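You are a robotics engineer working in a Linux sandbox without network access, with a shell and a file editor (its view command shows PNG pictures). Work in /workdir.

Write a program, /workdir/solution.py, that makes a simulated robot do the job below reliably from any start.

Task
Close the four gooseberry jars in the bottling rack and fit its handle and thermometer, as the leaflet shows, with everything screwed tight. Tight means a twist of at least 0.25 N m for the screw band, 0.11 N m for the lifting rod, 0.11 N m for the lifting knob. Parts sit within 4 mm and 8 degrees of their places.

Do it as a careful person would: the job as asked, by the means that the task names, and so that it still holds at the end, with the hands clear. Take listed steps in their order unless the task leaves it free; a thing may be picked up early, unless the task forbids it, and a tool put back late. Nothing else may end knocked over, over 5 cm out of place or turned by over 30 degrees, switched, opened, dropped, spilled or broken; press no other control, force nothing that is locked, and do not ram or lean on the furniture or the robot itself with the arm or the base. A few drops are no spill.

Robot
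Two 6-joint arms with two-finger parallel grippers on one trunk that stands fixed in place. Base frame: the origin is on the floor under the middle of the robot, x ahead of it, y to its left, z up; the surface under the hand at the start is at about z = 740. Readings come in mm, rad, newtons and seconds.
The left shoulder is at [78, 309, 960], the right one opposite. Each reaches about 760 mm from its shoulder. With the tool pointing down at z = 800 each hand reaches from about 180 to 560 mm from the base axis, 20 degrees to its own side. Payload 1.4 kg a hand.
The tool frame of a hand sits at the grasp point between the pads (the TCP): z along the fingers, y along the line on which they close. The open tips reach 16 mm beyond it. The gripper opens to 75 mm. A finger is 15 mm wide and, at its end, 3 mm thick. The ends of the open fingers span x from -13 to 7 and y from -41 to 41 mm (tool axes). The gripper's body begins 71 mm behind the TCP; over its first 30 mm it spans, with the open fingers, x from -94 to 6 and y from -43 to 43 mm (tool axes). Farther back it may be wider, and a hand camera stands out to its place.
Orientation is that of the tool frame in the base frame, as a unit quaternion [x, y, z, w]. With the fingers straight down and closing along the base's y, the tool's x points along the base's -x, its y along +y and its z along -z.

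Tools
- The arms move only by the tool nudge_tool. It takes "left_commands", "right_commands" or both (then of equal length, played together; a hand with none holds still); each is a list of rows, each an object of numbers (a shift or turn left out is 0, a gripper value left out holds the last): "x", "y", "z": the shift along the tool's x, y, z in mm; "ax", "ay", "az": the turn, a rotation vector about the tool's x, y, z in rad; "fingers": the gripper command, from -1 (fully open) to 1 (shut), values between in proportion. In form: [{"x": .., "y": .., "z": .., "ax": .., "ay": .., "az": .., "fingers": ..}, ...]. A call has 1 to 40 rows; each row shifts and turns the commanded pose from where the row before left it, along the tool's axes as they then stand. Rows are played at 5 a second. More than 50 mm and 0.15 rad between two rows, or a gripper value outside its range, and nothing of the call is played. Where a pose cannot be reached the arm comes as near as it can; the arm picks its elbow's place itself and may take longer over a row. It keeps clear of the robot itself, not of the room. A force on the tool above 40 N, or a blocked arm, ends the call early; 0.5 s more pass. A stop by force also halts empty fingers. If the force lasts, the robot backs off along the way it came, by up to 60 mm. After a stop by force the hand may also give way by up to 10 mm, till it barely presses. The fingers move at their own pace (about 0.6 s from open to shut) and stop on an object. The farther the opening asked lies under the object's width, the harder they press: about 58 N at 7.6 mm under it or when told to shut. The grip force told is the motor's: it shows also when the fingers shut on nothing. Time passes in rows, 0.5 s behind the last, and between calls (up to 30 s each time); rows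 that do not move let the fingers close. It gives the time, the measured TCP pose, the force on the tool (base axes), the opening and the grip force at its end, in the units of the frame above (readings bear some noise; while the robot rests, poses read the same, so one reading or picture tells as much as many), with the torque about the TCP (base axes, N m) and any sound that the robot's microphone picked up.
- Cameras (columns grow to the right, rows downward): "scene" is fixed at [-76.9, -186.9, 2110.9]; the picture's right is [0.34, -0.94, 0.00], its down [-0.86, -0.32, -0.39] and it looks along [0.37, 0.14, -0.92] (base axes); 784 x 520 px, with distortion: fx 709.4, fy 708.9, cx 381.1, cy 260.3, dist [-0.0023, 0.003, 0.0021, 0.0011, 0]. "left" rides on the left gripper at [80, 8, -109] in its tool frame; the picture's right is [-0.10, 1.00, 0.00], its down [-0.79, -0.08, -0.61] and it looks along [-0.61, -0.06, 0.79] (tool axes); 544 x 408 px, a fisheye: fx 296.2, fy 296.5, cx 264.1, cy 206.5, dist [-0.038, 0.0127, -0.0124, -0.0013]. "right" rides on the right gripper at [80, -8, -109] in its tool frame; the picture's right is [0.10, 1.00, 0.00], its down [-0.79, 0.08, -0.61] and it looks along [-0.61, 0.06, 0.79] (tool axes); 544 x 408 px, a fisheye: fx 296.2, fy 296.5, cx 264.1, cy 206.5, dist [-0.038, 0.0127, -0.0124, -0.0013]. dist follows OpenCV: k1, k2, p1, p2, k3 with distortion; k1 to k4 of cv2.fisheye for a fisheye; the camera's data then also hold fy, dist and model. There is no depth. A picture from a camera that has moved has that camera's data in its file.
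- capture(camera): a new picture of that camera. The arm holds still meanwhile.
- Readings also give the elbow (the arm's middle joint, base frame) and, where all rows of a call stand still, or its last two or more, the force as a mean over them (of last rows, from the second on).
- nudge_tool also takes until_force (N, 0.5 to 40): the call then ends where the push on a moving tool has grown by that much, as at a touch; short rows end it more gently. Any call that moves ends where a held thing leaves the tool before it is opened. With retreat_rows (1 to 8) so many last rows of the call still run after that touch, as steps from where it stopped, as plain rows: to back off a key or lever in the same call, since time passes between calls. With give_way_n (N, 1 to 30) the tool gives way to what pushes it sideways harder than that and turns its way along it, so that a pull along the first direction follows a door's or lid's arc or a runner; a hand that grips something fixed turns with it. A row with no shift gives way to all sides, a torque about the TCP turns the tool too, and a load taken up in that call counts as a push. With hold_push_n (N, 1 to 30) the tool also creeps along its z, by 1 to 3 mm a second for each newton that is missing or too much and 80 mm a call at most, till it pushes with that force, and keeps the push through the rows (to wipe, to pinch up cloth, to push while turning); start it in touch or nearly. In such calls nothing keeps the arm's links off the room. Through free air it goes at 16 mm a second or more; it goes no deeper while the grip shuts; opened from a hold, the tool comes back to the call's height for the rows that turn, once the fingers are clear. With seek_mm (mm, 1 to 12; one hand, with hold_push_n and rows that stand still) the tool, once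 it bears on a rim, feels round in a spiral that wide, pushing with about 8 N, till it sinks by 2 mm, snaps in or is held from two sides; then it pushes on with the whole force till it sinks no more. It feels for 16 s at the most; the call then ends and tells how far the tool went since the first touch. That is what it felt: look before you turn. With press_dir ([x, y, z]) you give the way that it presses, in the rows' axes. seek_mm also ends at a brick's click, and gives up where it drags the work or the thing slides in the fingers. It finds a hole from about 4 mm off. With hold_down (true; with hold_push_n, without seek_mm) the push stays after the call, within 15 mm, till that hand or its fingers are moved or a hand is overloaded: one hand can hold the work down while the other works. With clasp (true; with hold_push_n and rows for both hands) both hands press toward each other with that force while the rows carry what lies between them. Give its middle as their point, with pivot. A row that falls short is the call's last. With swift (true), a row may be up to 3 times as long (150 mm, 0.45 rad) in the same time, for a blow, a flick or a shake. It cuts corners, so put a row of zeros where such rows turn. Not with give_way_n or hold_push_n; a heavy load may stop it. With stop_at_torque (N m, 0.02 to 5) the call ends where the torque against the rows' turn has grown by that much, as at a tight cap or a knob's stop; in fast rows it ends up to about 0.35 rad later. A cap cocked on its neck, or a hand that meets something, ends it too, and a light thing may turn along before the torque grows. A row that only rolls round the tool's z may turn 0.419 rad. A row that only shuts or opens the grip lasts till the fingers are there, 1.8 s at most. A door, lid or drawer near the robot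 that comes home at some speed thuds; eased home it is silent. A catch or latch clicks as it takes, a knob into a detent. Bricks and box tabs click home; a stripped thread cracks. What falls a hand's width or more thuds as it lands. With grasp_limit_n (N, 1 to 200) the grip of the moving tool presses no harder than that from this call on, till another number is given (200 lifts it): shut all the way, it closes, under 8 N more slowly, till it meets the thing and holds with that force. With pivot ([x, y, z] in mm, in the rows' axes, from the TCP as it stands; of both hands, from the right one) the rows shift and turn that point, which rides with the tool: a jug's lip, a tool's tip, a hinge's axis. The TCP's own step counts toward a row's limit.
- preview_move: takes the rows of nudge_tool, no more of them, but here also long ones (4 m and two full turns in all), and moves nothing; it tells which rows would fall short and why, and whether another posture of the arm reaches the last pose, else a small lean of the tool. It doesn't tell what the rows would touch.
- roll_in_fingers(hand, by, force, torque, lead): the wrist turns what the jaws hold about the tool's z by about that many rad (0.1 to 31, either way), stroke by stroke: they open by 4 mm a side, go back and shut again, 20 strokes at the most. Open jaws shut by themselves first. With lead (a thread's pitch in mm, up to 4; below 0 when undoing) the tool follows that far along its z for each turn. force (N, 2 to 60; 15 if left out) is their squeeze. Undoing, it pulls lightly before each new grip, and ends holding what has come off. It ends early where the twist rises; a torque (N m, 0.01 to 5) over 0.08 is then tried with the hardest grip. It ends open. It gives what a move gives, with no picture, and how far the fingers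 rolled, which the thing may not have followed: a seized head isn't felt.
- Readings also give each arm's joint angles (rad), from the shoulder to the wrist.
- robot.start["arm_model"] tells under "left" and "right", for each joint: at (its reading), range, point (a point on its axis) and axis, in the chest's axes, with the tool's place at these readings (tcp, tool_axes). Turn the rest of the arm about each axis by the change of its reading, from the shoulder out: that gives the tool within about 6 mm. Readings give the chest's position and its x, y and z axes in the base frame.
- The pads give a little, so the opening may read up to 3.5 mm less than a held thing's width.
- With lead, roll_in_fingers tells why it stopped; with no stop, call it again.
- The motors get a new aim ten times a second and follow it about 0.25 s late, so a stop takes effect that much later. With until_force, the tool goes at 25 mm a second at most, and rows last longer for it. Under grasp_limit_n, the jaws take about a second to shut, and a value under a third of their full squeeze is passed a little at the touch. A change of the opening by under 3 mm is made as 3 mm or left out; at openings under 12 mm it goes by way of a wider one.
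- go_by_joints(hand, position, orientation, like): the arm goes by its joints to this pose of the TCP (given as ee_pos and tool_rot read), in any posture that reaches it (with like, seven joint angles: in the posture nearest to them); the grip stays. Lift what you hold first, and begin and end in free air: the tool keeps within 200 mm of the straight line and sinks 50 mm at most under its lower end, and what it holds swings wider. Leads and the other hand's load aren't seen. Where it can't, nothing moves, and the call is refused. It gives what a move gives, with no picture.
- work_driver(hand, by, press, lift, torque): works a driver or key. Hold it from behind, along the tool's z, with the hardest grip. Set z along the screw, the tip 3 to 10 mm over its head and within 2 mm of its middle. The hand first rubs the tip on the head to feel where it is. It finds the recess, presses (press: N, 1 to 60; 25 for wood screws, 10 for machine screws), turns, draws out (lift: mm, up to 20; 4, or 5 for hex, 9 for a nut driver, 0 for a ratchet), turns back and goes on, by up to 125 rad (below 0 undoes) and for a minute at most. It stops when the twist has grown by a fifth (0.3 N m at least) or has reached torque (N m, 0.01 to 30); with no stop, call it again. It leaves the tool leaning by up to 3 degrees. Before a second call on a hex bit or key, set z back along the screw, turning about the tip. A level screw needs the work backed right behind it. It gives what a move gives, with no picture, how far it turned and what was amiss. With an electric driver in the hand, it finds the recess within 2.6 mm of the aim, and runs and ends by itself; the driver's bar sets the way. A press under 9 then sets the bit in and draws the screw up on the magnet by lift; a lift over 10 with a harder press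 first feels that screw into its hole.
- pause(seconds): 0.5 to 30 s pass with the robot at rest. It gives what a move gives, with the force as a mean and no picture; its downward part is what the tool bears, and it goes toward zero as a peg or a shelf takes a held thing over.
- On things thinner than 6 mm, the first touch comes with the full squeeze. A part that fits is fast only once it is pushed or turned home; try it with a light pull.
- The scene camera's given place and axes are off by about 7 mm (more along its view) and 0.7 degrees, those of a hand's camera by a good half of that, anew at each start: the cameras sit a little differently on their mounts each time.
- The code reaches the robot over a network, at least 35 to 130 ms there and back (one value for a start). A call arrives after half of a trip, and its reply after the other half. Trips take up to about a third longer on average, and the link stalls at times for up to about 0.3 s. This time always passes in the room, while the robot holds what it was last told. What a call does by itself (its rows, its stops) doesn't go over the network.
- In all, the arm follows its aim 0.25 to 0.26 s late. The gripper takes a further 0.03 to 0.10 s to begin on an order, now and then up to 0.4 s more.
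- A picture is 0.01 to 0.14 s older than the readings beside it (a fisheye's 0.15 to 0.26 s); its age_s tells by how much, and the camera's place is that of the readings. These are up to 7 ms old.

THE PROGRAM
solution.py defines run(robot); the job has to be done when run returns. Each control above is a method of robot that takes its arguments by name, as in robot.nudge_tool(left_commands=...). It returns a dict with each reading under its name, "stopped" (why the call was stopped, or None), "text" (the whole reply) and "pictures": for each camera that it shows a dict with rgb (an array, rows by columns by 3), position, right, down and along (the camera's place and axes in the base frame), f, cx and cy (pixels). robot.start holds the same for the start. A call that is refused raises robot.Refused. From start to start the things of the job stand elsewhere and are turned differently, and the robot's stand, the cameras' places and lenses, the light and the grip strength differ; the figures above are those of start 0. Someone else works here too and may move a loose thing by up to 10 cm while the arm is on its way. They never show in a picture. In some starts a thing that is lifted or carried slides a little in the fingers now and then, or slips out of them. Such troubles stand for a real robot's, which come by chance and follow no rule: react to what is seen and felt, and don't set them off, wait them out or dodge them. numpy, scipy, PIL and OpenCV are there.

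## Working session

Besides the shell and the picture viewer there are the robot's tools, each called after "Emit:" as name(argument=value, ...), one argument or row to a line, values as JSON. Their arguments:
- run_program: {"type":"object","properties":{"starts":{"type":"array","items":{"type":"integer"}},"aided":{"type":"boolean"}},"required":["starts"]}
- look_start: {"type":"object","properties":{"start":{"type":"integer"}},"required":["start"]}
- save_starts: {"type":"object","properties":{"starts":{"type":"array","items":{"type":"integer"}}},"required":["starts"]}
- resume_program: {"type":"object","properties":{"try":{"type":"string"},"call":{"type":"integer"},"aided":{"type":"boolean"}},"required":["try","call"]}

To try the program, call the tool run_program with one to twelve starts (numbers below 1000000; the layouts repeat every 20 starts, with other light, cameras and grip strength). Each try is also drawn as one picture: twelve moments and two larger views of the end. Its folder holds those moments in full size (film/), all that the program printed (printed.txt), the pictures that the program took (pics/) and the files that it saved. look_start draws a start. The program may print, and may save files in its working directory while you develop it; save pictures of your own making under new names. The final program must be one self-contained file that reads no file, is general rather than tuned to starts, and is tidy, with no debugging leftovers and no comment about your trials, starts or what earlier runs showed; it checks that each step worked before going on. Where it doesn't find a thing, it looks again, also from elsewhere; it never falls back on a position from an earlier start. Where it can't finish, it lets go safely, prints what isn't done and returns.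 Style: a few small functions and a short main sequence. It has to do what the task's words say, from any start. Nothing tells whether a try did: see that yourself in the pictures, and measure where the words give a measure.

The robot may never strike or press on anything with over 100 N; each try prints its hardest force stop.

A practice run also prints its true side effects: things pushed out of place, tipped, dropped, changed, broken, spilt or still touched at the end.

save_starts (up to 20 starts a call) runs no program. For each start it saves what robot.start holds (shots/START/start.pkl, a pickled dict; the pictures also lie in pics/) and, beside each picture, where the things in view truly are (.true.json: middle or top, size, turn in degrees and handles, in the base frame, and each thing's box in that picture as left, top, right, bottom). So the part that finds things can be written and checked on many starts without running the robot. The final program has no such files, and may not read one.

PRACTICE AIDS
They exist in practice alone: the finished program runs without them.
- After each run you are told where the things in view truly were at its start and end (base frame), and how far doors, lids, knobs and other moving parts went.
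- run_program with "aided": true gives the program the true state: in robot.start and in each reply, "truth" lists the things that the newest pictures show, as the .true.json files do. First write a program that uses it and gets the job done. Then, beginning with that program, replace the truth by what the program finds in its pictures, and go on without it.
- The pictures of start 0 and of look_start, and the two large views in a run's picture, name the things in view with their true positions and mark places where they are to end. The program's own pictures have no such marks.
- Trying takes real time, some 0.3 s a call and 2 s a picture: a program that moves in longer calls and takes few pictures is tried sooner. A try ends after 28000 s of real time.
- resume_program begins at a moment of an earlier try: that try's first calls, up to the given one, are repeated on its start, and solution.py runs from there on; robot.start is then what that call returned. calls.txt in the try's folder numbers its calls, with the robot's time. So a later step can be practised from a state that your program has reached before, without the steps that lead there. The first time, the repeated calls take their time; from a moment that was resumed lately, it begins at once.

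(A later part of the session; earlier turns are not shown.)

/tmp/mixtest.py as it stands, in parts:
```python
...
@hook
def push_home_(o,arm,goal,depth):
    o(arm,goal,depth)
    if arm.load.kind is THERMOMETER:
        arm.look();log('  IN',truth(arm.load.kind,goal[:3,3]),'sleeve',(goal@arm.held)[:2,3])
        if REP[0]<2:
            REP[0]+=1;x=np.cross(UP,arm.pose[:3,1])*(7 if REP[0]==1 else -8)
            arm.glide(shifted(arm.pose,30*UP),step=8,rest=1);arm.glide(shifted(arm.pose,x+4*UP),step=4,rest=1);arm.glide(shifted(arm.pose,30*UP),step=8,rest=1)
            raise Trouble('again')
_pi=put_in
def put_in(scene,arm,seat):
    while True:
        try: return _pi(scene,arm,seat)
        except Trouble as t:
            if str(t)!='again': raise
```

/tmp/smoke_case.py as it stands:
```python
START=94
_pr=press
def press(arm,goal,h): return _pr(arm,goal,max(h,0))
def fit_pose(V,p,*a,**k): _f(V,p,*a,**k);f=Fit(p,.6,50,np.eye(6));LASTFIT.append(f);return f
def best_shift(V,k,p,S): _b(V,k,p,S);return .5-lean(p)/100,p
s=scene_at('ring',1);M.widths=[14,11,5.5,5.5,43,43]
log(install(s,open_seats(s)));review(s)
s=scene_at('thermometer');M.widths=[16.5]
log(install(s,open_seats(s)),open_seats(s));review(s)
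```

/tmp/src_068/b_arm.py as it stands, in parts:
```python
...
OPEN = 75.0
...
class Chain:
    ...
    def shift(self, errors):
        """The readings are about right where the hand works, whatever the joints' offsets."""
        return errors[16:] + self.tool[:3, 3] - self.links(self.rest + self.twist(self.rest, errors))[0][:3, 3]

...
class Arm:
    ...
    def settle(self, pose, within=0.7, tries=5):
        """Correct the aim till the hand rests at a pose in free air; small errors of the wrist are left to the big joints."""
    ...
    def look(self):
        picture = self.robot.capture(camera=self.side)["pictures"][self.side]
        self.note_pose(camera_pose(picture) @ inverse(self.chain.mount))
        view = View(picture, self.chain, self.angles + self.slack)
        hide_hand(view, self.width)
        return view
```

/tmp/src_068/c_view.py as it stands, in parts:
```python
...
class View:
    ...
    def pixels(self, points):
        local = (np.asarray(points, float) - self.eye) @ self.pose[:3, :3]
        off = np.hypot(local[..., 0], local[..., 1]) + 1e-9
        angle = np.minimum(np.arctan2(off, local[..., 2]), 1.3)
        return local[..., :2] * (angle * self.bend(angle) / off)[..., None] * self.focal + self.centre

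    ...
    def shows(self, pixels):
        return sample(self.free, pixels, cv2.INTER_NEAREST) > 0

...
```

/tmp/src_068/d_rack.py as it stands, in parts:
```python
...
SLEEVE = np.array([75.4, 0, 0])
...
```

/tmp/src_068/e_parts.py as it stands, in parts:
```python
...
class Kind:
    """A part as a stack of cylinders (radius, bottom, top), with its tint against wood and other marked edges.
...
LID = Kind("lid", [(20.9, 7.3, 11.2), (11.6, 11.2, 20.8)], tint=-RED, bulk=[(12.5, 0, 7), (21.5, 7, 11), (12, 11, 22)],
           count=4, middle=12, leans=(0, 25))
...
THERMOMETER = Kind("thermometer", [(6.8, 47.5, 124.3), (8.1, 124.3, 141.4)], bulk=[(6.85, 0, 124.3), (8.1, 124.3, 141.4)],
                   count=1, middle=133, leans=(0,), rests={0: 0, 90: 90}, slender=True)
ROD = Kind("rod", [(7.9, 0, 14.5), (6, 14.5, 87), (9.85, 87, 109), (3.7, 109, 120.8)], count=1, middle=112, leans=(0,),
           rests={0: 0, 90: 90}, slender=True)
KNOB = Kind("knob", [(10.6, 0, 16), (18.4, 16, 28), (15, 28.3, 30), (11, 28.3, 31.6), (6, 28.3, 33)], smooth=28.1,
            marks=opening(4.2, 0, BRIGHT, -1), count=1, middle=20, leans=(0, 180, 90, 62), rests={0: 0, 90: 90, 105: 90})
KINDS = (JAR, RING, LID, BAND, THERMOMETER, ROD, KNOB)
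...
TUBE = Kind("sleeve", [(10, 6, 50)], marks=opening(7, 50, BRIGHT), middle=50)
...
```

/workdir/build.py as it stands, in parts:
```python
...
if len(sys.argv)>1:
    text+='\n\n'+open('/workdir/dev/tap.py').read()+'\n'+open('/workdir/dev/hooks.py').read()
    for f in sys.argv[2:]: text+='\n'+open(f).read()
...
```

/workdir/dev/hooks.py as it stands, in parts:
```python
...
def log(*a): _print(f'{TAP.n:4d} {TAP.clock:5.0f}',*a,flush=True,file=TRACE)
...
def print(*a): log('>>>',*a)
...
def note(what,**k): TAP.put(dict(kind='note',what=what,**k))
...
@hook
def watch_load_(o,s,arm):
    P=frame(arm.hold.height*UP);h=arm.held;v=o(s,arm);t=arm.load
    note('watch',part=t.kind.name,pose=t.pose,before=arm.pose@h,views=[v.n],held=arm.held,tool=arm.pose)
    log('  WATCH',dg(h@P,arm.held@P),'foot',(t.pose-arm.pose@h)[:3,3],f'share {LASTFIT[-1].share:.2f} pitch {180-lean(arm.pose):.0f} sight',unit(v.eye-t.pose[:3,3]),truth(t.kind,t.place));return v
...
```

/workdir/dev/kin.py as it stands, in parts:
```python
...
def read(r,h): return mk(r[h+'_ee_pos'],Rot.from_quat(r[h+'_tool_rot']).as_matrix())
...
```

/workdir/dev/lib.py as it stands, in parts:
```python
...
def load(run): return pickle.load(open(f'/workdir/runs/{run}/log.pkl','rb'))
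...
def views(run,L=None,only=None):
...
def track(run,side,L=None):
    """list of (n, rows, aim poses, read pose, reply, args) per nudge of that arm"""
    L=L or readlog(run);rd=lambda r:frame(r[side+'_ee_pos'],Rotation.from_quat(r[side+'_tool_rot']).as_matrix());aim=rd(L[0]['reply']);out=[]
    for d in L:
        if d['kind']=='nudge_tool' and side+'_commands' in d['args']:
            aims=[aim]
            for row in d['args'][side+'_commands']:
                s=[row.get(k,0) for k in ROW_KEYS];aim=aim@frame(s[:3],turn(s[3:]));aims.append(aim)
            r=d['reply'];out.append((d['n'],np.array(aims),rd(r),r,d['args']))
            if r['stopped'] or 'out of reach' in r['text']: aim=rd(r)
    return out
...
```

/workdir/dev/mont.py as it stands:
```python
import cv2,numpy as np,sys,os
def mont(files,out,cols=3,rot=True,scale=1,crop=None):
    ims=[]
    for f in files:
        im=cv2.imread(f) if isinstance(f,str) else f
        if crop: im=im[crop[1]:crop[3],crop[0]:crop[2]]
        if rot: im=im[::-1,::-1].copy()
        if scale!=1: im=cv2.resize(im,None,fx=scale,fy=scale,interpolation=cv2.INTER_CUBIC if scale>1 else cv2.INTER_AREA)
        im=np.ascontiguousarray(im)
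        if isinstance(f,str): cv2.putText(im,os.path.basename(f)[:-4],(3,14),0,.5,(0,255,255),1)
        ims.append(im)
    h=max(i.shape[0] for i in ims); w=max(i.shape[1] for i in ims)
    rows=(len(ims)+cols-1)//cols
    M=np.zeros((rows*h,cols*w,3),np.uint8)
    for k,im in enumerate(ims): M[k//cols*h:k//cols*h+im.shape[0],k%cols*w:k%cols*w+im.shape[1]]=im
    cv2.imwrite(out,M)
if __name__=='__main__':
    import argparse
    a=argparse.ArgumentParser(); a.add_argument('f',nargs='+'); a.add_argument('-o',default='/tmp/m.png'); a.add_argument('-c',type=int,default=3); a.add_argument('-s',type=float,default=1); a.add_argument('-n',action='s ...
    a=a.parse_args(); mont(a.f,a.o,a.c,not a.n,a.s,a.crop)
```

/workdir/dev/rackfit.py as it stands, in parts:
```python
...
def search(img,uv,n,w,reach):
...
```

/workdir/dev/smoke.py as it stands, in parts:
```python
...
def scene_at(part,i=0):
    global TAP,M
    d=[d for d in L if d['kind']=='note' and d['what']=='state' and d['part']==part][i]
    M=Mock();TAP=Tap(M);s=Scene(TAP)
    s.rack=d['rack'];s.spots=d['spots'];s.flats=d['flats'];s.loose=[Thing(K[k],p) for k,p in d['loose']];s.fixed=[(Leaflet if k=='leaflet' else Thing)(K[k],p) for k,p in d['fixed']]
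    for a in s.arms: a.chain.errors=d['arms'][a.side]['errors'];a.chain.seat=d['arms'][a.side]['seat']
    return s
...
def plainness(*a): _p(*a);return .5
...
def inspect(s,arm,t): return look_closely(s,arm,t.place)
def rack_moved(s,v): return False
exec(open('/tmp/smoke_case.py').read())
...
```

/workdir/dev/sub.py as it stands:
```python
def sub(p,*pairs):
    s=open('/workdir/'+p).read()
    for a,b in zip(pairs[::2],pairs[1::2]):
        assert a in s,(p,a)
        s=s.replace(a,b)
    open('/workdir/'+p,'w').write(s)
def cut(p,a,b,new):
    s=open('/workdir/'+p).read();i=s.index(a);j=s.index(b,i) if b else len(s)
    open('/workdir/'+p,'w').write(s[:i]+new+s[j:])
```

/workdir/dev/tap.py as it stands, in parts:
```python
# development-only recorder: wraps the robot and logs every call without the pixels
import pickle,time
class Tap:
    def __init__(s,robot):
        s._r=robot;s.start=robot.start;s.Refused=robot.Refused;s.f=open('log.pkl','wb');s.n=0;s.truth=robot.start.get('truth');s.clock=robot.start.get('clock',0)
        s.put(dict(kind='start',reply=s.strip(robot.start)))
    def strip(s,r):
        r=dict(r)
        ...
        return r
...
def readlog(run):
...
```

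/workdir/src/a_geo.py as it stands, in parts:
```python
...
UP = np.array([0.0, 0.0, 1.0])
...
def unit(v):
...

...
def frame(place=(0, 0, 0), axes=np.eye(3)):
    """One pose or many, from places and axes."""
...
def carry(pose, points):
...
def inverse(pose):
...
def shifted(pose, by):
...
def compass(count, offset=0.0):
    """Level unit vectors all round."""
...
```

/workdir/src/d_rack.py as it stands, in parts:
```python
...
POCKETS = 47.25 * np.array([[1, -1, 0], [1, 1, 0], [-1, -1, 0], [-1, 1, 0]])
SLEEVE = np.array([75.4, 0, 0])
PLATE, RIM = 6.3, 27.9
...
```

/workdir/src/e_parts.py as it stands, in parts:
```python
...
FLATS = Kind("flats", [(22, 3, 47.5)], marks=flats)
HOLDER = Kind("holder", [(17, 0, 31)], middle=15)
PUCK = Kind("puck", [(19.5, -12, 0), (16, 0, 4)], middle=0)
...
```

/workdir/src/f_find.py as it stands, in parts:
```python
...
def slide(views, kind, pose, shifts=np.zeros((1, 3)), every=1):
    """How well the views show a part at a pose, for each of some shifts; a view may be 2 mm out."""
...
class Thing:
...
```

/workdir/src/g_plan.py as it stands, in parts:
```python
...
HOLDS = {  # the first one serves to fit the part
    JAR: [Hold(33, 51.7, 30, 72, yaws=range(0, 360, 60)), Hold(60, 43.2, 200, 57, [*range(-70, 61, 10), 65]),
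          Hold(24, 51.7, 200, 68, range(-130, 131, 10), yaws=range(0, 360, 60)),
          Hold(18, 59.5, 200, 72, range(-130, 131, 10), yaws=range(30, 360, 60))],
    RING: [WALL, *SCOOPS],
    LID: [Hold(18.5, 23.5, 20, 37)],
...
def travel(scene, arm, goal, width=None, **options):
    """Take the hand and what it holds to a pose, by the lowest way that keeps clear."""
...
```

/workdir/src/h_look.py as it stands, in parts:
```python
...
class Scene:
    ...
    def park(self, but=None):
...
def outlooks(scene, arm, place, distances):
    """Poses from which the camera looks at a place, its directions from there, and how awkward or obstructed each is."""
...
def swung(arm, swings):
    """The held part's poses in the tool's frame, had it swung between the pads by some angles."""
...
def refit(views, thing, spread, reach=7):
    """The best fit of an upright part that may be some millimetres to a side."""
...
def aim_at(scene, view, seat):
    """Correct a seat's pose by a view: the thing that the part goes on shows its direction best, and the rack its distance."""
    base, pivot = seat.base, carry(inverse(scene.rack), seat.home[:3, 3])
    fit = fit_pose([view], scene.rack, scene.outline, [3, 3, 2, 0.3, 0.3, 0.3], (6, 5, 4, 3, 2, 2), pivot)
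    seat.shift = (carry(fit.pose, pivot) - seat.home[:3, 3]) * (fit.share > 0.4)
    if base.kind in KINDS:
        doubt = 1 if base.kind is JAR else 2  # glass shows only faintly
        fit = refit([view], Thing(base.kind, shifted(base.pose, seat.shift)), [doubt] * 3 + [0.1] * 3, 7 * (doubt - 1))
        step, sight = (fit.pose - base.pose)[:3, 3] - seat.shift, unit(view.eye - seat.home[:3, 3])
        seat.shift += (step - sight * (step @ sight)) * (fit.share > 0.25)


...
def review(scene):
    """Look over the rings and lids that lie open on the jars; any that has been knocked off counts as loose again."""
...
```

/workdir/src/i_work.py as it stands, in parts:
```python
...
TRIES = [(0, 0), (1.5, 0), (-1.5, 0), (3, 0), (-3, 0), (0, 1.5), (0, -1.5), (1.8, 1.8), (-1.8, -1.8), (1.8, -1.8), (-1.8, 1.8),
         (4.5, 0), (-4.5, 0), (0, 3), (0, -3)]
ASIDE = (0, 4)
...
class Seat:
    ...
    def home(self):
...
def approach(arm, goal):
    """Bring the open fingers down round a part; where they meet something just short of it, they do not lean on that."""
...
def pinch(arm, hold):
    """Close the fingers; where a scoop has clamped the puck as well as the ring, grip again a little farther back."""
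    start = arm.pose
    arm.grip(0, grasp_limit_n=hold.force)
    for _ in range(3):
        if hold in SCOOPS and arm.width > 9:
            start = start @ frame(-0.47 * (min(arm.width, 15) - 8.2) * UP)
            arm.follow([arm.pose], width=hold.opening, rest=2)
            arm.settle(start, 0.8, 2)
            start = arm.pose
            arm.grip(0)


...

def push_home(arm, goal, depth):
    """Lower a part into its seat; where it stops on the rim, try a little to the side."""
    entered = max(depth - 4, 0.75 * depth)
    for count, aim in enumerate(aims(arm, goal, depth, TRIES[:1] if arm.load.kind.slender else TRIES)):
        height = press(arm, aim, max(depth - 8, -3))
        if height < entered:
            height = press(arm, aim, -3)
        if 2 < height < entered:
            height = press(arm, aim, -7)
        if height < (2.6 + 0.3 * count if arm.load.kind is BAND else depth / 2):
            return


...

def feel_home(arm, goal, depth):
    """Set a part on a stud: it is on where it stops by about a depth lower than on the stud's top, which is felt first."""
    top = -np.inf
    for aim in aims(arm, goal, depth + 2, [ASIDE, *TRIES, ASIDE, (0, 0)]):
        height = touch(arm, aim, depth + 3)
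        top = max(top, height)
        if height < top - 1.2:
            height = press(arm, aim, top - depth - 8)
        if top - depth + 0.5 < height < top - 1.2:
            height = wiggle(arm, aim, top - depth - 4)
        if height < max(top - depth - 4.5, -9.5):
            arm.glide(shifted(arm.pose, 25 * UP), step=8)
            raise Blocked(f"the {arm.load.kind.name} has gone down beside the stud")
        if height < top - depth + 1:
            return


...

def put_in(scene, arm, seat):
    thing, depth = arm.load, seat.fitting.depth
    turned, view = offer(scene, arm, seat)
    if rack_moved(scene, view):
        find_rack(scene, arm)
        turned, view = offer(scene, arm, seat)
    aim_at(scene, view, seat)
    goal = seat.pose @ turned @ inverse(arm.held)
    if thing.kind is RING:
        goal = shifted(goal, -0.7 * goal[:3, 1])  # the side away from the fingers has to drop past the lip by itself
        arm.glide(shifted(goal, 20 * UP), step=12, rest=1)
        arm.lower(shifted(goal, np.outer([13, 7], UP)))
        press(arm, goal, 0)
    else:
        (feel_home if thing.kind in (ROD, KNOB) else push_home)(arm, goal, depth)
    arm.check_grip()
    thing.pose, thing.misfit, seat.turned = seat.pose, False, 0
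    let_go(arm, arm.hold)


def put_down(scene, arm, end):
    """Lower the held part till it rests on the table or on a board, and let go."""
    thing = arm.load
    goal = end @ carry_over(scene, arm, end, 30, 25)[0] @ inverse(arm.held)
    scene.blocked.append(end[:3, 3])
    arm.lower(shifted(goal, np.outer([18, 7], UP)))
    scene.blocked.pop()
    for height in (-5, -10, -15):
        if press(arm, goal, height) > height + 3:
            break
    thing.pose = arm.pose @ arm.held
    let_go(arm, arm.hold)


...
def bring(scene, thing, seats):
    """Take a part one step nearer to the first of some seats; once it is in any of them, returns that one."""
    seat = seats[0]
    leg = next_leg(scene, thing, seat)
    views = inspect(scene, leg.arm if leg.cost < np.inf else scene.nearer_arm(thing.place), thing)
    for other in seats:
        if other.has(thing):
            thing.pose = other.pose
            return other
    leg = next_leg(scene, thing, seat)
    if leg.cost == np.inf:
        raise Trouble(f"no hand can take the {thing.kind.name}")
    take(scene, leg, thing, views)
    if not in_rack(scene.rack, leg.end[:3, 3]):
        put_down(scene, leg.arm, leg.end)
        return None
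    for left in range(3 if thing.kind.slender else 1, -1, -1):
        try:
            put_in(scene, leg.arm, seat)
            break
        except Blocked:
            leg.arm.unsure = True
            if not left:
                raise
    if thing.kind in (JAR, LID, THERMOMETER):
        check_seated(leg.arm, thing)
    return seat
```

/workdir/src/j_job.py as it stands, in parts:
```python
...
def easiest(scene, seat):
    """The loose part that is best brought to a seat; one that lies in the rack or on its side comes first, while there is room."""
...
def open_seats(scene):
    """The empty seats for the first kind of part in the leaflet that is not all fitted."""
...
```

View /tmp/m.png

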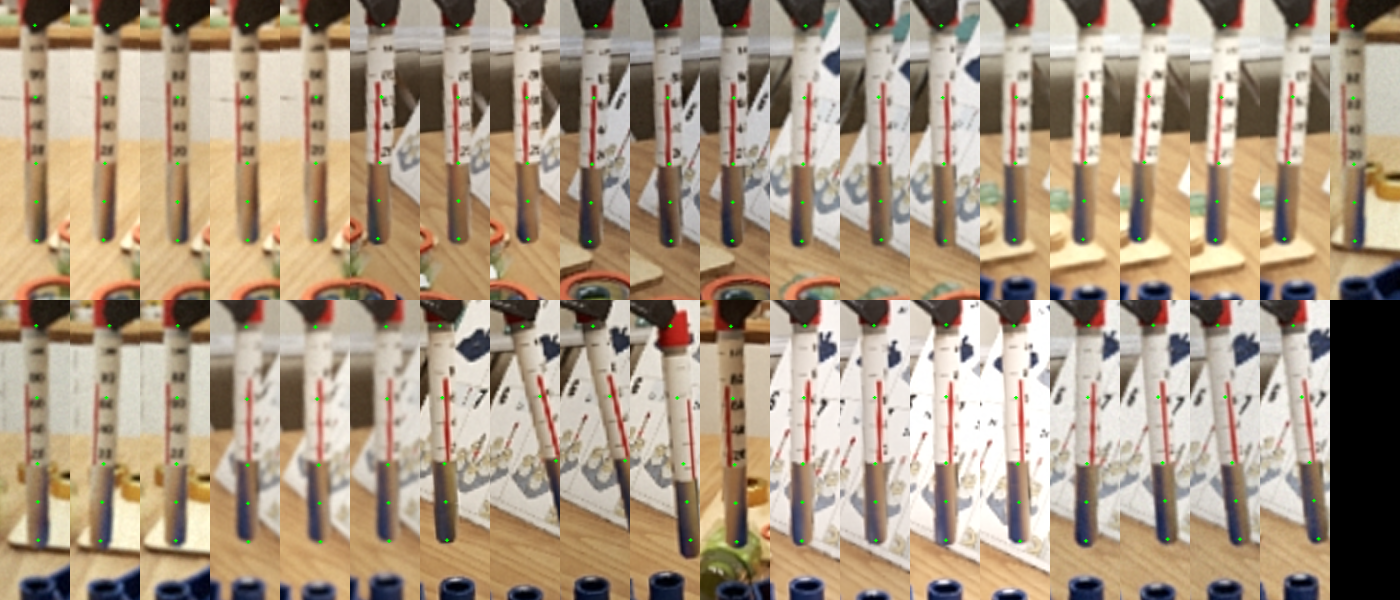

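```bash
cd /workdir; for s in 94 83 87; do sed -n '/== therm/,$p' runs/070_start$s/trace.txt | grep "WATCH\|>>>\|press\|IN \|aim" | sed -E 's/ +/ /g; s/WATCH.*sight/W/; s/share.*//' | head -$([ $s = 94 ] && echo 22 || echo 12) | cut -c1-120; done
```

```text
 483 802 W [-0.3 0.9 0.4] truth[608.0, -170.0, 900.0]829.0 y-110.0 t0
 483 802 aim [ 610.3 -169.3 746.4] [-0.3 -2.1 -1.6] 
 487 806 press 34 from [-1.2 -0.2 43.5] to [-0.9 1. 36.4] F [0.1 0.6 0.3] w 16.0
 488 809 press -3 from [-0.9 1. 36.4] to [-0.1 1.6 0.6] F [-0.4 0.2 1.5] w 16.0
 489 809 IN truth[611.0, -166.0, 820.0]748.0 y-109.0 t1 sleeve [ 610.3 -169.3]
 497 824 W [-0.3 0.9 0.4] truth[611.0, -170.0, 902.0]831.0 y-110.0 t2
 497 824 aim [ 609.8 -169.6 746.2] [-0.8 -2.4 -1.8] 
 501 829 press 34 from [ 0.2 -0.1 45.9] to [ 1.3 0.7 40.7] F [-0.5 0.6 0.6] w 15.8
 507 840 W [-0.3 0.9 0.4] truth[609.0, -168.0, 903.0]832.0 y-111.0 t1
 507 840 aim [ 609.7 -169.2 745.7] [-0.9 -2. -2.3] 
 511 845 press 34 from [-0.8 0.8 46.1] to [ 0.4 1.7 38.8] F [-0.8 1.5 1. ] w 15.8
 517 857 W [-0.3 0.9 0.4] truth[610.0, -169.0, 902.0]830.0 y-112.0 t1
 517 857 aim [ 609.8 -169.3 746.4] [-0.8 -2. -1.6] 
 521 862 press 34 from [ 0.6 -0.7 45.7] to [ 3.2 -0.2 41.9] F [-0.1 -0.1 1.3] w 15.8
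 527 873 W [-0.3 0.9 0.4] truth[611.0, -168.0, 903.0]831.0 y-112.0 t1
 527 873 aim [ 610.6 -169.6 746.5] [-0. -2.4 -1.5] 
 531 878 press 34 from [ 0.3 -0.6 45.6] to [ 4.1 0. 41.7] F [-0.7 0.1 1.4] w 15.8
 532 879 >>> Trying again: the thermometer does not go in.
 538 893 press -5 from [ 1.2 -0.6 6.3] to [ 1.4 -0.4 -4.7] F [ 0.1 -0.3 -0.3] w 15.8
 539 894 press -10 from [ 1.4 -0.4 -4.7] to [ 0.8 -0.1 -6.8] F [-0.5 -0.4 1.5] w 15.8
 564 942 W [-0.3 0.9 0.4] truth[612.0, -167.0, 900.0]828.0 y-104.0 t3
 564 942 aim [ 610.4 -169.4 746.4] [-0.2 -2.2 -1.6] 
 189 395 W [-0.6 -0.7 0.4] truth[542.0, -130.0, 890.0]818.0 y-108.0 t1
 189 395 aim [ 544.6 -126.7 747.4] [-0.5 1.4 -0.6] 
 193 400 press 34 from [-1.2 0.8 43.4] to [ 0.6 0.2 35.4] F [-0.1 1.5 -1.1] w 15.8
 194 403 press -3 from [ 0.6 0.2 35.4] to [0.7 0.9 0.5] F [ 0. 0. -0.3] w 15.8
 195 403 IN truth[545.0, -129.0, 821.0]749.0 y-107.0 t0 sleeve [ 544.6 -126.7]
 203 417 W [-0.6 -0.7 0.4] truth[545.0, -130.0, 898.0]827.0 y-108.0 t1
 203 417 aim [ 544.2 -126.4 747.5] [-0.9 1.7 -0.5] 
 207 422 press 34 from [ 0.7 -0.1 48.4] to [-0.2 0.3 34. ] F [-1.4 2. 0. ] w 15.8
 208 425 press -3 from [-0.2 0.3 34. ] to [-0.4 0.3 -1. ] F [ 0.2 -0.2 2.8] w 15.8
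 209 425 IN truth[545.0, -129.0, 820.0]748.0 y-108.0 t0 sleeve [ 544.2 -126.4]
 217 439 W [-0.6 -0.7 0.4] truth[544.0, -130.0, 891.0]820.0 y-108.0 t0
 217 439 aim [ 544.2 -126.4 747.3] [-1. 1.7 -0.7] 
 189 394 W [-0.4 -0.8 0.4] truth[581.0, 64.0, 890.0]818.0 y-124.0 t1
 189 394 aim [579.4 68.4 747.3] [-0.9 -0.2 -0.7] 
 193 398 press 34 from [ 0.1 0.4 42.6] to [ 2.1 -0.5 36.1] F [ 1.4 -0.3 -0.6] w 15.8
 194 401 press -3 from [ 2.1 -0.5 36.1] to [ 1.5 -0.2 -0.7] F [-6.6 2.7 -1.5] w 15.8
 195 401 IN truth[585.0, 66.0, 820.0]748.0 y-124.0 t1 sleeve [579.4 68.4]
 203 415 W [-0.4 -0.8 0.4] truth[582.0, 67.0, 895.0]823.0 y-124.0 t2
 203 415 aim [579.7 68.2 747.2] [-0.5 -0.4 -0.8] 
 207 421 press 34 from [ 0.3 -0. 46.1] to [ 1.8 -1.3 41.5] F [ 2.1 -1.1 2.2] w 15.8
 213 432 W [-0.3 -0.9 0.4] truth[580.0, 66.0, 894.0]822.0 y-125.0 t4
 213 432 aim [580.6 69. 748.3] [0.4 0.4 0.3] 
 217 438 press 34 from [-0.6 -0.2 46.9] to [ 1.4 -0.1 39.6] F [ 1.7 -0.6 0.3] w 15.8
 223 449 W [-0.3 -0.9 0.4] truth[581.0, 69.0, 898.0]826.0 y-125.0 t3
```

```bash
cd /workdir; cat > /tmp/a.py <<'EOF'
from lib import *
import re
STEM=Kind("stem", [(6.5, 0.5, 47.5), (6.8, 47.5, 122)])
for st in (94,95,97,98,87,96,80,82,83):
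    run=f'070_start{st}';L=readlog(run);D=[d for d in L if d['kind']=='note' and d['what']=='watch'][:3]
    A_=[d for d in L if d['kind']=='note' and d['what']=='aim' and d['part']=='thermometer']
    rack=[d for d in L if d['kind']=='note' and d['what']=='state'][-1]['rack'];sl=carry(rack,SLEEVE)
    V=views(run,L,lambda e:e['n'] in [d['views'][0] for d in D])
    ins=[[float(a),float(b),0] for a,b,c in re.findall(r'IN truth\[([-\d.]+), ([-\d.]+), ([-\d.]+)\]',open(f'/workdir/runs/{run}/trace.txt').read())]
    if st==82: ins=ins[:0]
    if not ins: continue
    true=np.mean(ins,0);print(st,len(ins),end=' ')
    for d,v,a in zip(D,V,A_):
        t=[t for t in v.truth if 'thermo' in t['name']]
        if not t: continue
        class A: held=inverse(d['tool'])@d['before'];hold=HOLDS[THERMOMETER][0]
        side=d['tool'][:3,1];X=np.cross(UP,side);steps=np.arange(-8,9);shifts=np.outer(steps,X);sw=np.arange(-16,17)
        P=d['tool']@swung(A,sw)
        S=np.array([slide([v],STEM,p,shifts) for p in P])-0.003*(np.abs(steps)+np.abs(sw)[:,None])
        i,j=np.unravel_index(S.argmax(),S.shape)
        fit=fit_pose([v],shifted(P[i],shifts[j]),STEM.outline,[1,1,0.5,.5,.5,.1],(3,2,2),131*UP)
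        c=np.array(t[0]['centre']);shift=a['pose'][:3,3]-sl
        sight=unit((v.eye-sl)*[1,1,0]);lat=shift-sight*(shift@sight)
        def err(p,s): e=(c-carry(p,71*UP))-(true-s);return f'({e@X:4.1f},{e@side:4.1f})'
        print('| none',err(d['before'],sl),'lat',err(fit.pose,sl+lat),'all',err(fit.pose,sl+shift),end=' ')
    print()
EOF
dev/py /tmp/a.py
```

```text
94 3 | none ( 0.9,-0.4) lat ( 1.8, 0.2) all ( 1.8,-1.7) | none ( 0.3,-9.8) lat ( 1.7,-9.3) all ( 1.8,-11.3) | none ( 1.9,-6.1) lat ( 2.2,-5.6) all ( 2.3,-7.2) 
95 3 | none ( 1.8,-3.4) lat ( 1.7,-4.0) all ( 1.7,-4.4) | none (-2.2,-0.9) lat ( 1.2,-1.3) all ( 1.2,-1.9) | none (-1.3,-0.3) lat ( 1.5,-0.7) all ( 1.5,-0.3) 
97 3 | none (-0.6,-5.0) lat ( 0.9,-4.5) all ( 0.9,-5.3) | none (-4.0, 2.9) lat ( 0.7, 3.5) all ( 0.7, 2.3) | none (-1.5, 0.9) lat ( 0.3, 1.0) all ( 0.3,-0.0) 
98 3 | none (-0.9,-1.9) lat ( 1.2,-1.4) all ( 1.2,-1.5) | none (-2.7,-4.5) lat ( 1.0,-4.7) all ( 1.2,-5.8) | none (-0.2,-6.3) lat ( 1.4,-6.2) all ( 1.5,-6.9) 
87 3 | none ( 0.9,-1.8) lat ( 1.9,-2.2) all ( 1.8,-2.7) | none ( 1.5,-1.6) lat ( 2.2,-2.1) all ( 2.2,-2.7) | none ( 6.6,-3.6) lat ( 1.8,-4.3) all ( 1.8,-3.8) 
96 3 | none (-5.9, 2.3) lat ( 0.8, 2.3) all ( 0.8, 2.7) | none ( 0.7, 4.4) lat ( 1.1, 4.8) all ( 1.1, 4.2) | none (-0.2, 5.1) lat ( 0.9, 5.1) all ( 0.9, 5.1) 
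80 3 | none (-1.7, 3.1) lat ( 1.0, 3.3) all ( 1.0, 2.8) | none (-2.1,-0.3) lat ( 1.1,-0.1) all ( 1.1,-0.1) | none (-2.0, 4.9) lat ( 0.8, 4.9) all ( 0.8, 5.3) 
83 3 | none ( 0.1,-8.3) lat ( 0.1,-8.4) all ( 0.1,-7.6) | none (-1.1,-4.4) lat ( 0.4,-4.7) all ( 0.5,-3.9) | none (-1.2,-5.1) lat ( 0.9,-5.5) all ( 1.0,-4.8) 
```

```bash
cd /workdir; cat > /tmp/b.py <<'EOF'
from lib import *
for st in (94,97,98,83):
    run=f'070_start{st}';L=readlog(run);D=[d for d in L if d['kind']=='note' and d['what']=='watch'][:3]
    for d in D:
        n=d['views'][0];v=[e for e in L if e['kind']=='view' and e['n']==n][0];h='left' if v['side']=='right' else 'right'
        R=[e for e in L if e['kind']=='nudge_tool' and n-4<=e['n']<=n+1]
        c=[e for e in L if e['kind']=='capture' and n-3<=e['n']<=n]
        print(st,h[0],' '.join(f"{list(e['args'])[0][0]}{np.array(e['reply'][h+'_ee_pos'])}" for e in R),'tool',d['tool'][:3,3].round(),[(t['centre'],t['tilt']) for e in c for t in e['reply']['truth'] if 'thermo' in t['name']],carry(d['before'],71*UP).round())
EOF
dev/py /tmp/b.py | sed -E 's/ +/ /g'
```

```text
94 r r[597.4 141.1 939.7] r[ 596.6 -167.8 979.2] l[ 596.6 -168.2 979. ] l[ 596.5 -168.2 978.8] tool [ 598. -173. 959.] [([608.0, -169.0, 901.0], 0), ([608.0, -169.0, 900.0], 0)] [ 608. -169. 898.]
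94 r r[ 592.4 -164.1 953.5] r[ 597.1 -168.2 980.4] l[ 597.2 -169.4 981.4] l[ 597.3 -169.4 981.7] tool [ 599. -174. 961.] [([610.0, -170.0, 902.0], 2), ([611.0, -170.0, 902.0], 2)] [ 610. -170. 899.]
94 r r[ 599. -164.9 938.1] r[ 597.1 -164.6 981.1] l[ 597.5 -164.6 982.3] l[ 597.6 -164.5 982.6] tool [ 599. -172. 961.] [([609.0, -168.0, 902.0], 1), ([609.0, -168.0, 903.0], 1)] [ 610. -169. 900.]
97 l l[504.3 331.4 937.3] l[463.5 19.1 968.3] r[463.5 19.1 968.4] r[463.5 19.1 968.3] tool [466. 20. 964.] [([467.0, 20.0, 895.0], 1), ([467.0, 20.0, 895.0], 1)] [469. 18. 895.]
97 l l[461. 27. 959.4] l[463.1 23.5 981.2] r[463.4 23. 981.2] r[463.3 22.7 981.2] tool [466. 25. 977.] [([471.0, 24.0, 908.0], 2), ([471.0, 23.0, 908.0], 2)] [470. 23. 908.]
97 l l[463.9 19.7 956.3] l[461.7 23.4 970.2] r[461.9 23.4 970.5] r[462. 23.4 970.7] tool [464. 24. 965.] [([466.0, 23.0, 897.0], 1), ([467.0, 23.0, 897.0], 1)] [468. 21. 896.]
98 l l[554.2 284.8 932.2] l[533.8 -29.8 971.7] r[533.7 -29.9 971.7] r[533.7 -30. 971.6] tool [534. -21. 966.] [([540.0, -28.0, 900.0], 1), ([540.0, -28.0, 900.0], 1)] [539. -25. 899.]
98 l l[534.2 -20.7 950.3] l[534.9 -25.1 980.7] r[534.8 -25.3 980.7] r[534.7 -25.5 980.6] tool [535. -17. 975.] [([544.0, -25.0, 909.0], 2), ([543.0, -25.0, 909.0], 2)] [540. -20. 908.]
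98 l l[533. -26.7 955.7] l[530.8 -27.1 979.6] r[530.8 -27.2 979.7] r[530.9 -27.1 979.8] tool [531. -18. 973.] [([539.0, -27.0, 908.0], 1), ([539.0, -27.0, 908.0], 1)] [538. -24. 907.]
83 l l[553.6 194.4 929.3] l[ 539.6 -123.3 959.8] r[ 539.6 -123.3 959.8] r[ 539.7 -123.3 959.8] tool [ 539. -123. 955.] [([542.0, -130.0, 890.0], 1), ([542.0, -130.0, 890.0], 1)] [ 544. -128. 888.]
83 l l[ 537.7 -118.7 951.6] l[ 541.3 -123.1 968.1] r[ 541.4 -123.1 968.1] r[ 541.4 -123.2 968.1] tool [ 540. -123. 963.] [([545.0, -129.0, 898.0], 1), ([545.0, -130.0, 898.0], 1)] [ 546. -127. 897.]
83 l l[ 543.8 -125.4 946.3] l[ 541.5 -123.7 961.7] r[ 541.5 -123.7 961.5] r[ 541.4 -123.7 961.5] tool [ 540. -124. 957.] [([544.0, -130.0, 891.0], 0), ([544.0, -130.0, 891.0], 0)] [ 544. -128. 890.]
```

```bash
cd /workdir; sed -i 's/e=(c-carry(p,71\*UP))-(true-s);/e=((c-carry(p,71*UP))-(true-s))*[1,1,0];/' /tmp/a.py; dev/py /tmp/a.py
```

```text
94 3 | none ( 0.9,-0.3) lat ( 1.8, 0.3) all ( 1.8,-1.6) | none ( 0.3,-0.8) lat ( 1.7,-0.3) all ( 1.8,-2.3) | none ( 1.9, 0.3) lat ( 2.2, 0.7) all ( 2.3,-0.9) 
95 3 | none ( 1.8,-1.1) lat ( 1.7,-1.8) all ( 1.7,-2.2) | none (-2.2,-0.3) lat ( 1.2,-0.7) all ( 1.2,-1.2) | none (-1.3,-0.1) lat ( 1.5,-0.6) all ( 1.5,-0.2) 
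97 3 | none (-0.6,-1.6) lat ( 0.9,-1.0) all ( 0.9,-1.8) | none (-4.0,-0.7) lat ( 0.7,-0.2) all ( 0.7,-1.3) | none (-1.5,-0.8) lat ( 0.3,-0.7) all ( 0.3,-1.7) 
98 3 | none (-0.9,-1.0) lat ( 1.2,-0.5) all ( 1.2,-0.6) | none (-2.7,-1.2) lat ( 1.0,-1.3) all ( 1.2,-2.4) | none (-0.2,-1.3) lat ( 1.4,-1.1) all ( 1.5,-1.8) 
87 3 | none ( 0.9,-1.6) lat ( 1.9,-1.9) all ( 1.8,-2.4) | none ( 1.5,-0.3) lat ( 2.2,-0.8) all ( 2.2,-1.4) | none ( 6.6,-0.7) lat ( 1.8,-1.4) all ( 1.8,-0.9) 
96 3 | none (-5.9, 1.0) lat ( 0.8, 1.0) all ( 0.8, 1.4) | none ( 0.7, 1.8) lat ( 1.1, 2.1) all ( 1.1, 1.6) | none (-0.2, 2.4) lat ( 0.9, 2.3) all ( 0.9, 2.3) 
80 3 | none (-1.7, 0.2) lat ( 1.0, 0.5) all ( 1.0,-0.0) | none (-2.1, 0.6) lat ( 1.1, 0.8) all ( 1.1, 0.8) | none (-2.0, 0.3) lat ( 0.8, 0.3) all ( 0.8, 0.6) 
83 3 | none ( 0.1,-2.4) lat ( 0.1,-2.5) all ( 0.1,-1.8) | none (-1.1,-2.1) lat ( 0.4,-2.3) all ( 0.5,-1.6) | none (-1.2,-0.5) lat ( 0.9,-0.9) all ( 1.0,-0.2) 
```

```bash
cd /workdir; cat > /tmp/b.py <<'EOF'
from lib import *
import re
np.set_printoptions(precision=1,sign=' ')
for st in (94,95,97,98,91,96,80,82,83):
    run=f'070_start{st}';L=readlog(run);R={e['n']:e for e in L if e['kind'] in('nudge_tool','capture','pause')}
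    T=open(f'/workdir/runs/{run}/trace.txt').read().split('\n');on=False
    def pose(n,h): r=R[n]['reply'];return frame(r[h+'_ee_pos'],Rotation.from_quat(r[h+'_tool_rot']).as_matrix())
    for l in T:
        w=l.split()
        if '== therm' in l: break
        if ' leg ' in l:
            if on and len(G)>1 or on and G and G[0][1]<1:
                sg=1 if hold=='1' else -1;P0=pose(G[0][0]-1,h);M=np.array([1,sg,1])
                print(st,h[0],hold,at,' '.join(f"pre{(inverse(P0)@pose(n-1,h))[1:3,3]*M[1:]} w{x} {(inverse(P0)@pose(n,h))[1:3,3]*M[1:]}" for n,x in G[:2]).replace('pre[ 0.  0.] ','').replace('pre[-0.  0.] ',''))
            on=w[5] in '12' and float(w[7])<50 and isring;hold=w[5];h='left' if w[3]=='l' else 'right';G=[]
        if 'inspect' in l: isring='ring' in l
        if w[2:3]==['at']: at=re.search(r'\[[^]]*\]',l).group(0)
        if 'grip w' in l and on: G.append((int(w[0]),float(w[-1])))
EOF
dev/py /tmp/b.py | sed -E 's/ +/ /g'
```

```text
94 r 1 [0.4 0.1 0.1] w14.2 [ 2. -0.7] pre[-0.9 -4. ] w6.2 [-1.8 -5.1]
94 r 2 [ 0.1 -0.5 0.5] w13.5 [-0.2 -0.1] pre[-2. -1.9] w6.0 [-1.8 -3.9]
94 r 2 [0.7 0.3 0. ] w13.8 [ 0.2 -1.7] pre[-2.7 -2.4] w5.8 [-0.2 -6.6]
94 r 2 [0.9 0.7 1.1] w14.8 [-1.7 -0. ] pre[-4.2 -1.9] w6.0 [-3.2 -4.5]
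95 l 1 [ 0.3 -0. -0.3] w15.4 [ 1.4 -0.7] pre[-2.4 -4.2] w5.8 [-1.1 -6.5]
95 l 2 [-8.3 -1.8 -1. ] w19.5 [ 1.1 -0.2] pre[-0.5 -0.4] w13.4 [ 0.2 -2.8]
95 l 1 [ 0.5 -0.6 0.2] w11.5 [ 1.5 -0.3] pre[-2.9 -1.3] w4.8 [-1.6 -5.4]
97 l 2 [-0.3 -0.6 -0.3] w9.6 [ 1.1 -1.3] pre[-1.3 -1.8] w5.4 [-0.6 -2.8]
98 l 2 [-0.5 -0.8 -0.7] w14.3 [ 1.1 -1.2] pre[-1.8 -4.2] w0.0 [-2.6 -8.6]
98 l 2 [-1. 0.6 -0.3] w12.3 [ 2.7 0.1] pre[-0.8 -2.2] w0.0 [-0. -4.1]
98 l 2 [0.5 0.1 0.4] w11.5 [ 1.7 -0.4] pre[-1.9 -0.5] w5.9 [ 0.8 -2.4]
91 l 1 [-1. 0.1 -0.6] w14.5 [ 2.5 -0.2] pre[-1.7 -3.9] w0.0 [-2. -8.6]
91 r 2 [-0. -0.2 -0.6] w13.8 [ 1.8 -0.5] pre[-0.3 -0.9] w6.0 [ 0.1 -4.4]
91 r 2 [-0.6 -0.6 -1.4] w11.8 [ 1.9 -1.3] pre[-2.2 -1.7] w6.0 [-0.3 -5.3]
91 l 2 [ 1.1 0.1 -0.6] w10.7 [ 2.2 -1.1] pre[-1. -1.1] w5.4 [ 1. -4.2]
96 r 2 [ 0.1 -1. -0. ] w12.4 [ 1.7 -1.4] pre[-0.7 -1.3] w6.0 [ 0.5 -4. ]
80 r 1 [-0.6 0.3 -0.1] w15.0 [ 1.7 -0.1] pre[-1.6 -4.1] w0.0 [ 0.9 -10.8]
80 l 2 [ 1. -0. 0.1] w0.0 [ 2.7 -3.8]
80 r 1 [-0.9 -0.1 -0. ] w16.9 [ 1.8 0.1] pre[-0.1 -2. ] w6.4 [ 0.8 -4.3]
80 r 1 [-0.4 0.6 -0.8] w15.1 [ 0.8 -0.5] pre[-2. -2.3] w5.9 [-0.8 -6.1]
80 r 1 [-0.6 -0. 0.8] w10.4 [ 1.3 0. ] pre[-0.4 -2.4] w0.0 [ 0.1 -4.6]
80 r 2 [-0.1 -0.7 -0.3] w15.0 [ 2.4 -0.2] pre[-2.6 -3.7] w0.0 [-2.7 -6.7]
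82 r 2 [ 0.4 -0.1 -0.1] w15.8 [ 0.4 -0.3] pre[-2.2 -2.7] w5.9 [-2.1 -6.4]
82 r 1 [1.5 1.3 1. ] w17.4 [ 1.5 -0.2] pre[-2.2 -2.3] w5.9 [ 0.2 -5.7]
83 r 2 [-0.3 0.2 -0.3] w13.4 [ 1.5 -1.5] pre[-1.6 -2.7] w6.2 [-0.4 -6.3]
```

```bash
cd /workdir; grep -c "RACK" runs/070_start9[4578]/trace.txt | paste -sd' '; cat > /tmp/b.py <<'EOF'
from lib import *
out=[]
for st in range(100,110):
    run=f'066_start{st}';L=readlog(run);S=[d for d in L if d['kind']=='note' and d['what']=='state' and d['part']=='band']
    lids=[Thing(LID,p) for k,p in S[0]['fixed'] if k=='lid']
    n1=[d for d in L if d['kind']=='note' and d['what']=='aim' and d['part']=='band'][0]['n']
    V=views(run,L,lambda e:S[0]['n']-2<=e['n']<=n1)
    for v in V:
        for t in lids:
            if v.shows(v.pixels(t.place+25*compass(8))).all():
                out.append((np.linalg.norm(v.eye-t.place),plainness([v],LID,refit([v],t,[1.5,1.5,.7,1,1,1]).pose),st))
out=np.array(out)
for a,b in ((100,180),(180,220),(220,260),(260,310),(310,400)):
    x=np.sort(out[(out[:,0]>=a)&(out[:,0]<b),1]);print(a,b,len(x),x[:6],np.median(x).round(2) if len(x) else '')
EOF
dev/py /tmp/b.py
cat > /tmp/a.py <<'EOF'
from sub import *
sub('src/d_rack.py','SLEEVE = np.array([75.4, 0, 0])','SLEEVE = np.array([76.2, 0, 0])')
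sub('src/e_parts.py','''HOLDER = Kind(''','''STEM = Kind("stem", [(6.5, 0.5, 47.5), (6.8, 47.5, 122)])
HOLDER = Kind(''')
cut('src/h_look.py','def watch_load','def rack_moved','''def watch_stem(scene, arm):
    """Let the other hand's camera see from the side how the thermometer hangs in the fingers; returns that view."""
    other, thing = next(other for other in scene.arms if other is not arm), arm.load
    poses, sights, costs = outlooks(scene, other, carry(thing.pose, 30 * UP), (330, 370))
    side = arm.pose[:3, 1] * np.sign(arm.pose[1, 1] * other.outward)
    travel(scene, other, poses[np.argmin(costs - 30 * sights @ side)], width=OPEN, rest=1)
    view = other.look()
    scene.park(but=arm)
    arm.note(other.reply)
    swings, steps = np.arange(-16, 17), np.arange(-8, 9)
    poses, shifts = arm.pose @ swung(arm, swings), np.outer(steps, np.cross(UP, side))
    scores = np.array([slide([view], STEM, pose, shifts) for pose in poses]) - 0.003 * (np.abs(steps) + np.abs(swings)[:, None])
    start = shifted(poses[scores.max(1).argmax()], shifts[scores.max(0).argmax()])
    fit = fit_pose([view], start, STEM.outline, [1, 1, 0.5, 0.5, 0.5, 0.1], (3, 2, 2), arm.hold.height * UP)
    if fit.share > 0.3:
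        thing.pose, arm.held = fit.pose, inverse(arm.pose) @ fit.pose
    return view


''')
sub('src/h_look.py','''    if base.kind in KINDS:
        doubt''','''    if base.kind is TUBE:  # it is seen from afar and from the side
        across = unit(np.cross(UP, view.eye - seat.home[:3, 3]))
        seat.shift = across * (seat.shift @ across)
    elif base.kind in KINDS:
        doubt''')
sub('src/i_work.py','watch_load','watch_stem',
'''            arm.settle(start, 0.8, 2)
            start = arm.pose
''','''            approach(arm, start)
            start = arm.pose
''',
'''def push_home(arm, goal, depth):
    """Lower a part into its seat; where it stops on the rim, try a little to the side."""''','''def push_home(arm, goal, depth, offsets):
    """Lower a part into its seat; where it stops on the rim, try a little to the side."""''',
'TRIES[:1] if arm.load.kind.slender else TRIES)):','offsets)):',
'def put_in(scene, arm, seat):','def put_in(scene, arm, seat, offsets):',
'''    else:
        (feel_home if thing.kind in (ROD, KNOB) else push_home)(arm, goal, depth)
''','''    else:
        (feel_home if thing.kind in (ROD, KNOB) else push_home)(arm, goal, depth, offsets)
''',
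'def feel_home(arm, goal, depth):','def feel_home(arm, goal, depth, offsets):','[ASIDE, *TRIES, ASIDE, (0, 0)]','[ASIDE, *offsets, ASIDE, (0, 0)]',
'''    for left in range(3 if thing.kind.slender else 1, -1, -1):
        try:
            put_in(scene, leg.arm, seat)
            break
        except Blocked:
            leg.arm.unsure = True
            if not left:
                raise
''','''    insist(scene, leg.arm, seat)
''',
'''def put_down(scene, arm, end):''','''def insist(scene, arm, seat):
    """Put a part in; where it is blocked, measure anew how it is held. The thermometer swings aside at each miss."""
    *rounds, last = [[(0, aside)] for aside in (0, 0, 2, -2, 0, 3, -3, 0)] if seat.kind is THERMOMETER else [TRIES, TRIES]
    for offsets in rounds:
        try:
            return put_in(scene, arm, seat, offsets)
        except Blocked:
            arm.unsure = True
    put_in(scene, arm, seat, last)


def put_down(scene, arm, end):''')
sub('dev/hooks.py','def watch_load_','def watch_stem_')
EOF
dev/py /tmp/a.py; sed -i 's/push_home_(o,arm,goal,depth)/push_home_(o,arm,goal,depth,f)/; s/    o(arm,goal,depth)$/    o(arm,goal,depth,f)/; s/put_in(scene,arm,seat)/put_in(scene,arm,seat,f)/; s/_pi(scene,arm,seat)/_pi(scene,arm,seat,f)/' /tmp/mixtest.py; python build.py dev /tmp/mixtest.py; cat >> /tmp/smoke_case.py <<'EOF'
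SKIP={}
s=scene_at('band');review(s);s=scene_at('lid',2);review(s);log([x.kind.name for x in open_seats(s)])
s=scene_at('rod');M.widths=[19.5]
try: bring(s,easiest(s,open_seats(s)[0]),open_seats(s))
except Trouble as e: log(e)
EOF
N=99000 dev/py /workdir/dev/smoke.py 2>&1 | cut -c1-100 | grep -v "press\|refine\|load w\|  at \|REVIEW\|probe\|aim\|seated" | tail -22
```

```text
runs/070_start94/trace.txt:1 runs/070_start95/trace.txt:0 runs/070_start97/trace.txt:0 runs/070_start98/trace.txt:0
100 180 18 [0.   0.12 0.13 0.25 0.26 0.27] 0.3
180 220 16 [0.25 0.25 0.28 0.34 0.37 0.37] 0.38
220 260 9 [0.27 0.31 0.32 0.33 0.36 0.38] 0.36
260 310 7 [0.2  0.22 0.23 0.23 0.25 0.29] 0.23
310 400 6 [0.24 0.25 0.26 0.26 0.27 0.27] 0.26
2439 lines
  36     0   PUT DOWN ring [ 320.2 -200.1  751.9] lean 0
  40     0   leg r hold 0 cost 0.3 to [489.  -37.2 818. ]
  48     0   grip w 5.5
  60     0   stroke r pitch 20 n 18
  67     0   grip w 43
  71     0   grip w 43
  71     0   let go w 43
  79     0 False
   0     0 == thermometer cpu 26
   5     0   leg l hold 0 cost 2.5 to [514.3 -86.1 748. ]
  12     0   grip w 16.5
  20     0   WATCH [-0.7 -0.   0.7][-0. -0. -0.] foot [ 0.8 -0.5  0. ] share 0.60 pitch 45 sight [-0
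  26     0   IN  sleeve [514.3 -86.1]
  34     0   WATCH [ 0.  0. -0.][0. 0. 0.] foot [0. 0. 0.] share 0.60 pitch 45 sight [-0.5 -0.8  0.4
  40     0   IN  sleeve [514.3 -86.1]
  48     0   WATCH [-0.7  0.   0.7][0. 0. 0.] foot [ 0.8 -0.5  0. ] share 0.60 pitch 45 sight [-0.5 
  54     0   IN  sleeve [514.3 -86.1]
  58     0 True []
   5     0 ['lid', 'lid']
   5     0   leg l hold 0 cost 0.8 to [439.  -81.6 767. ]
  12     0   grip w 19.5
```

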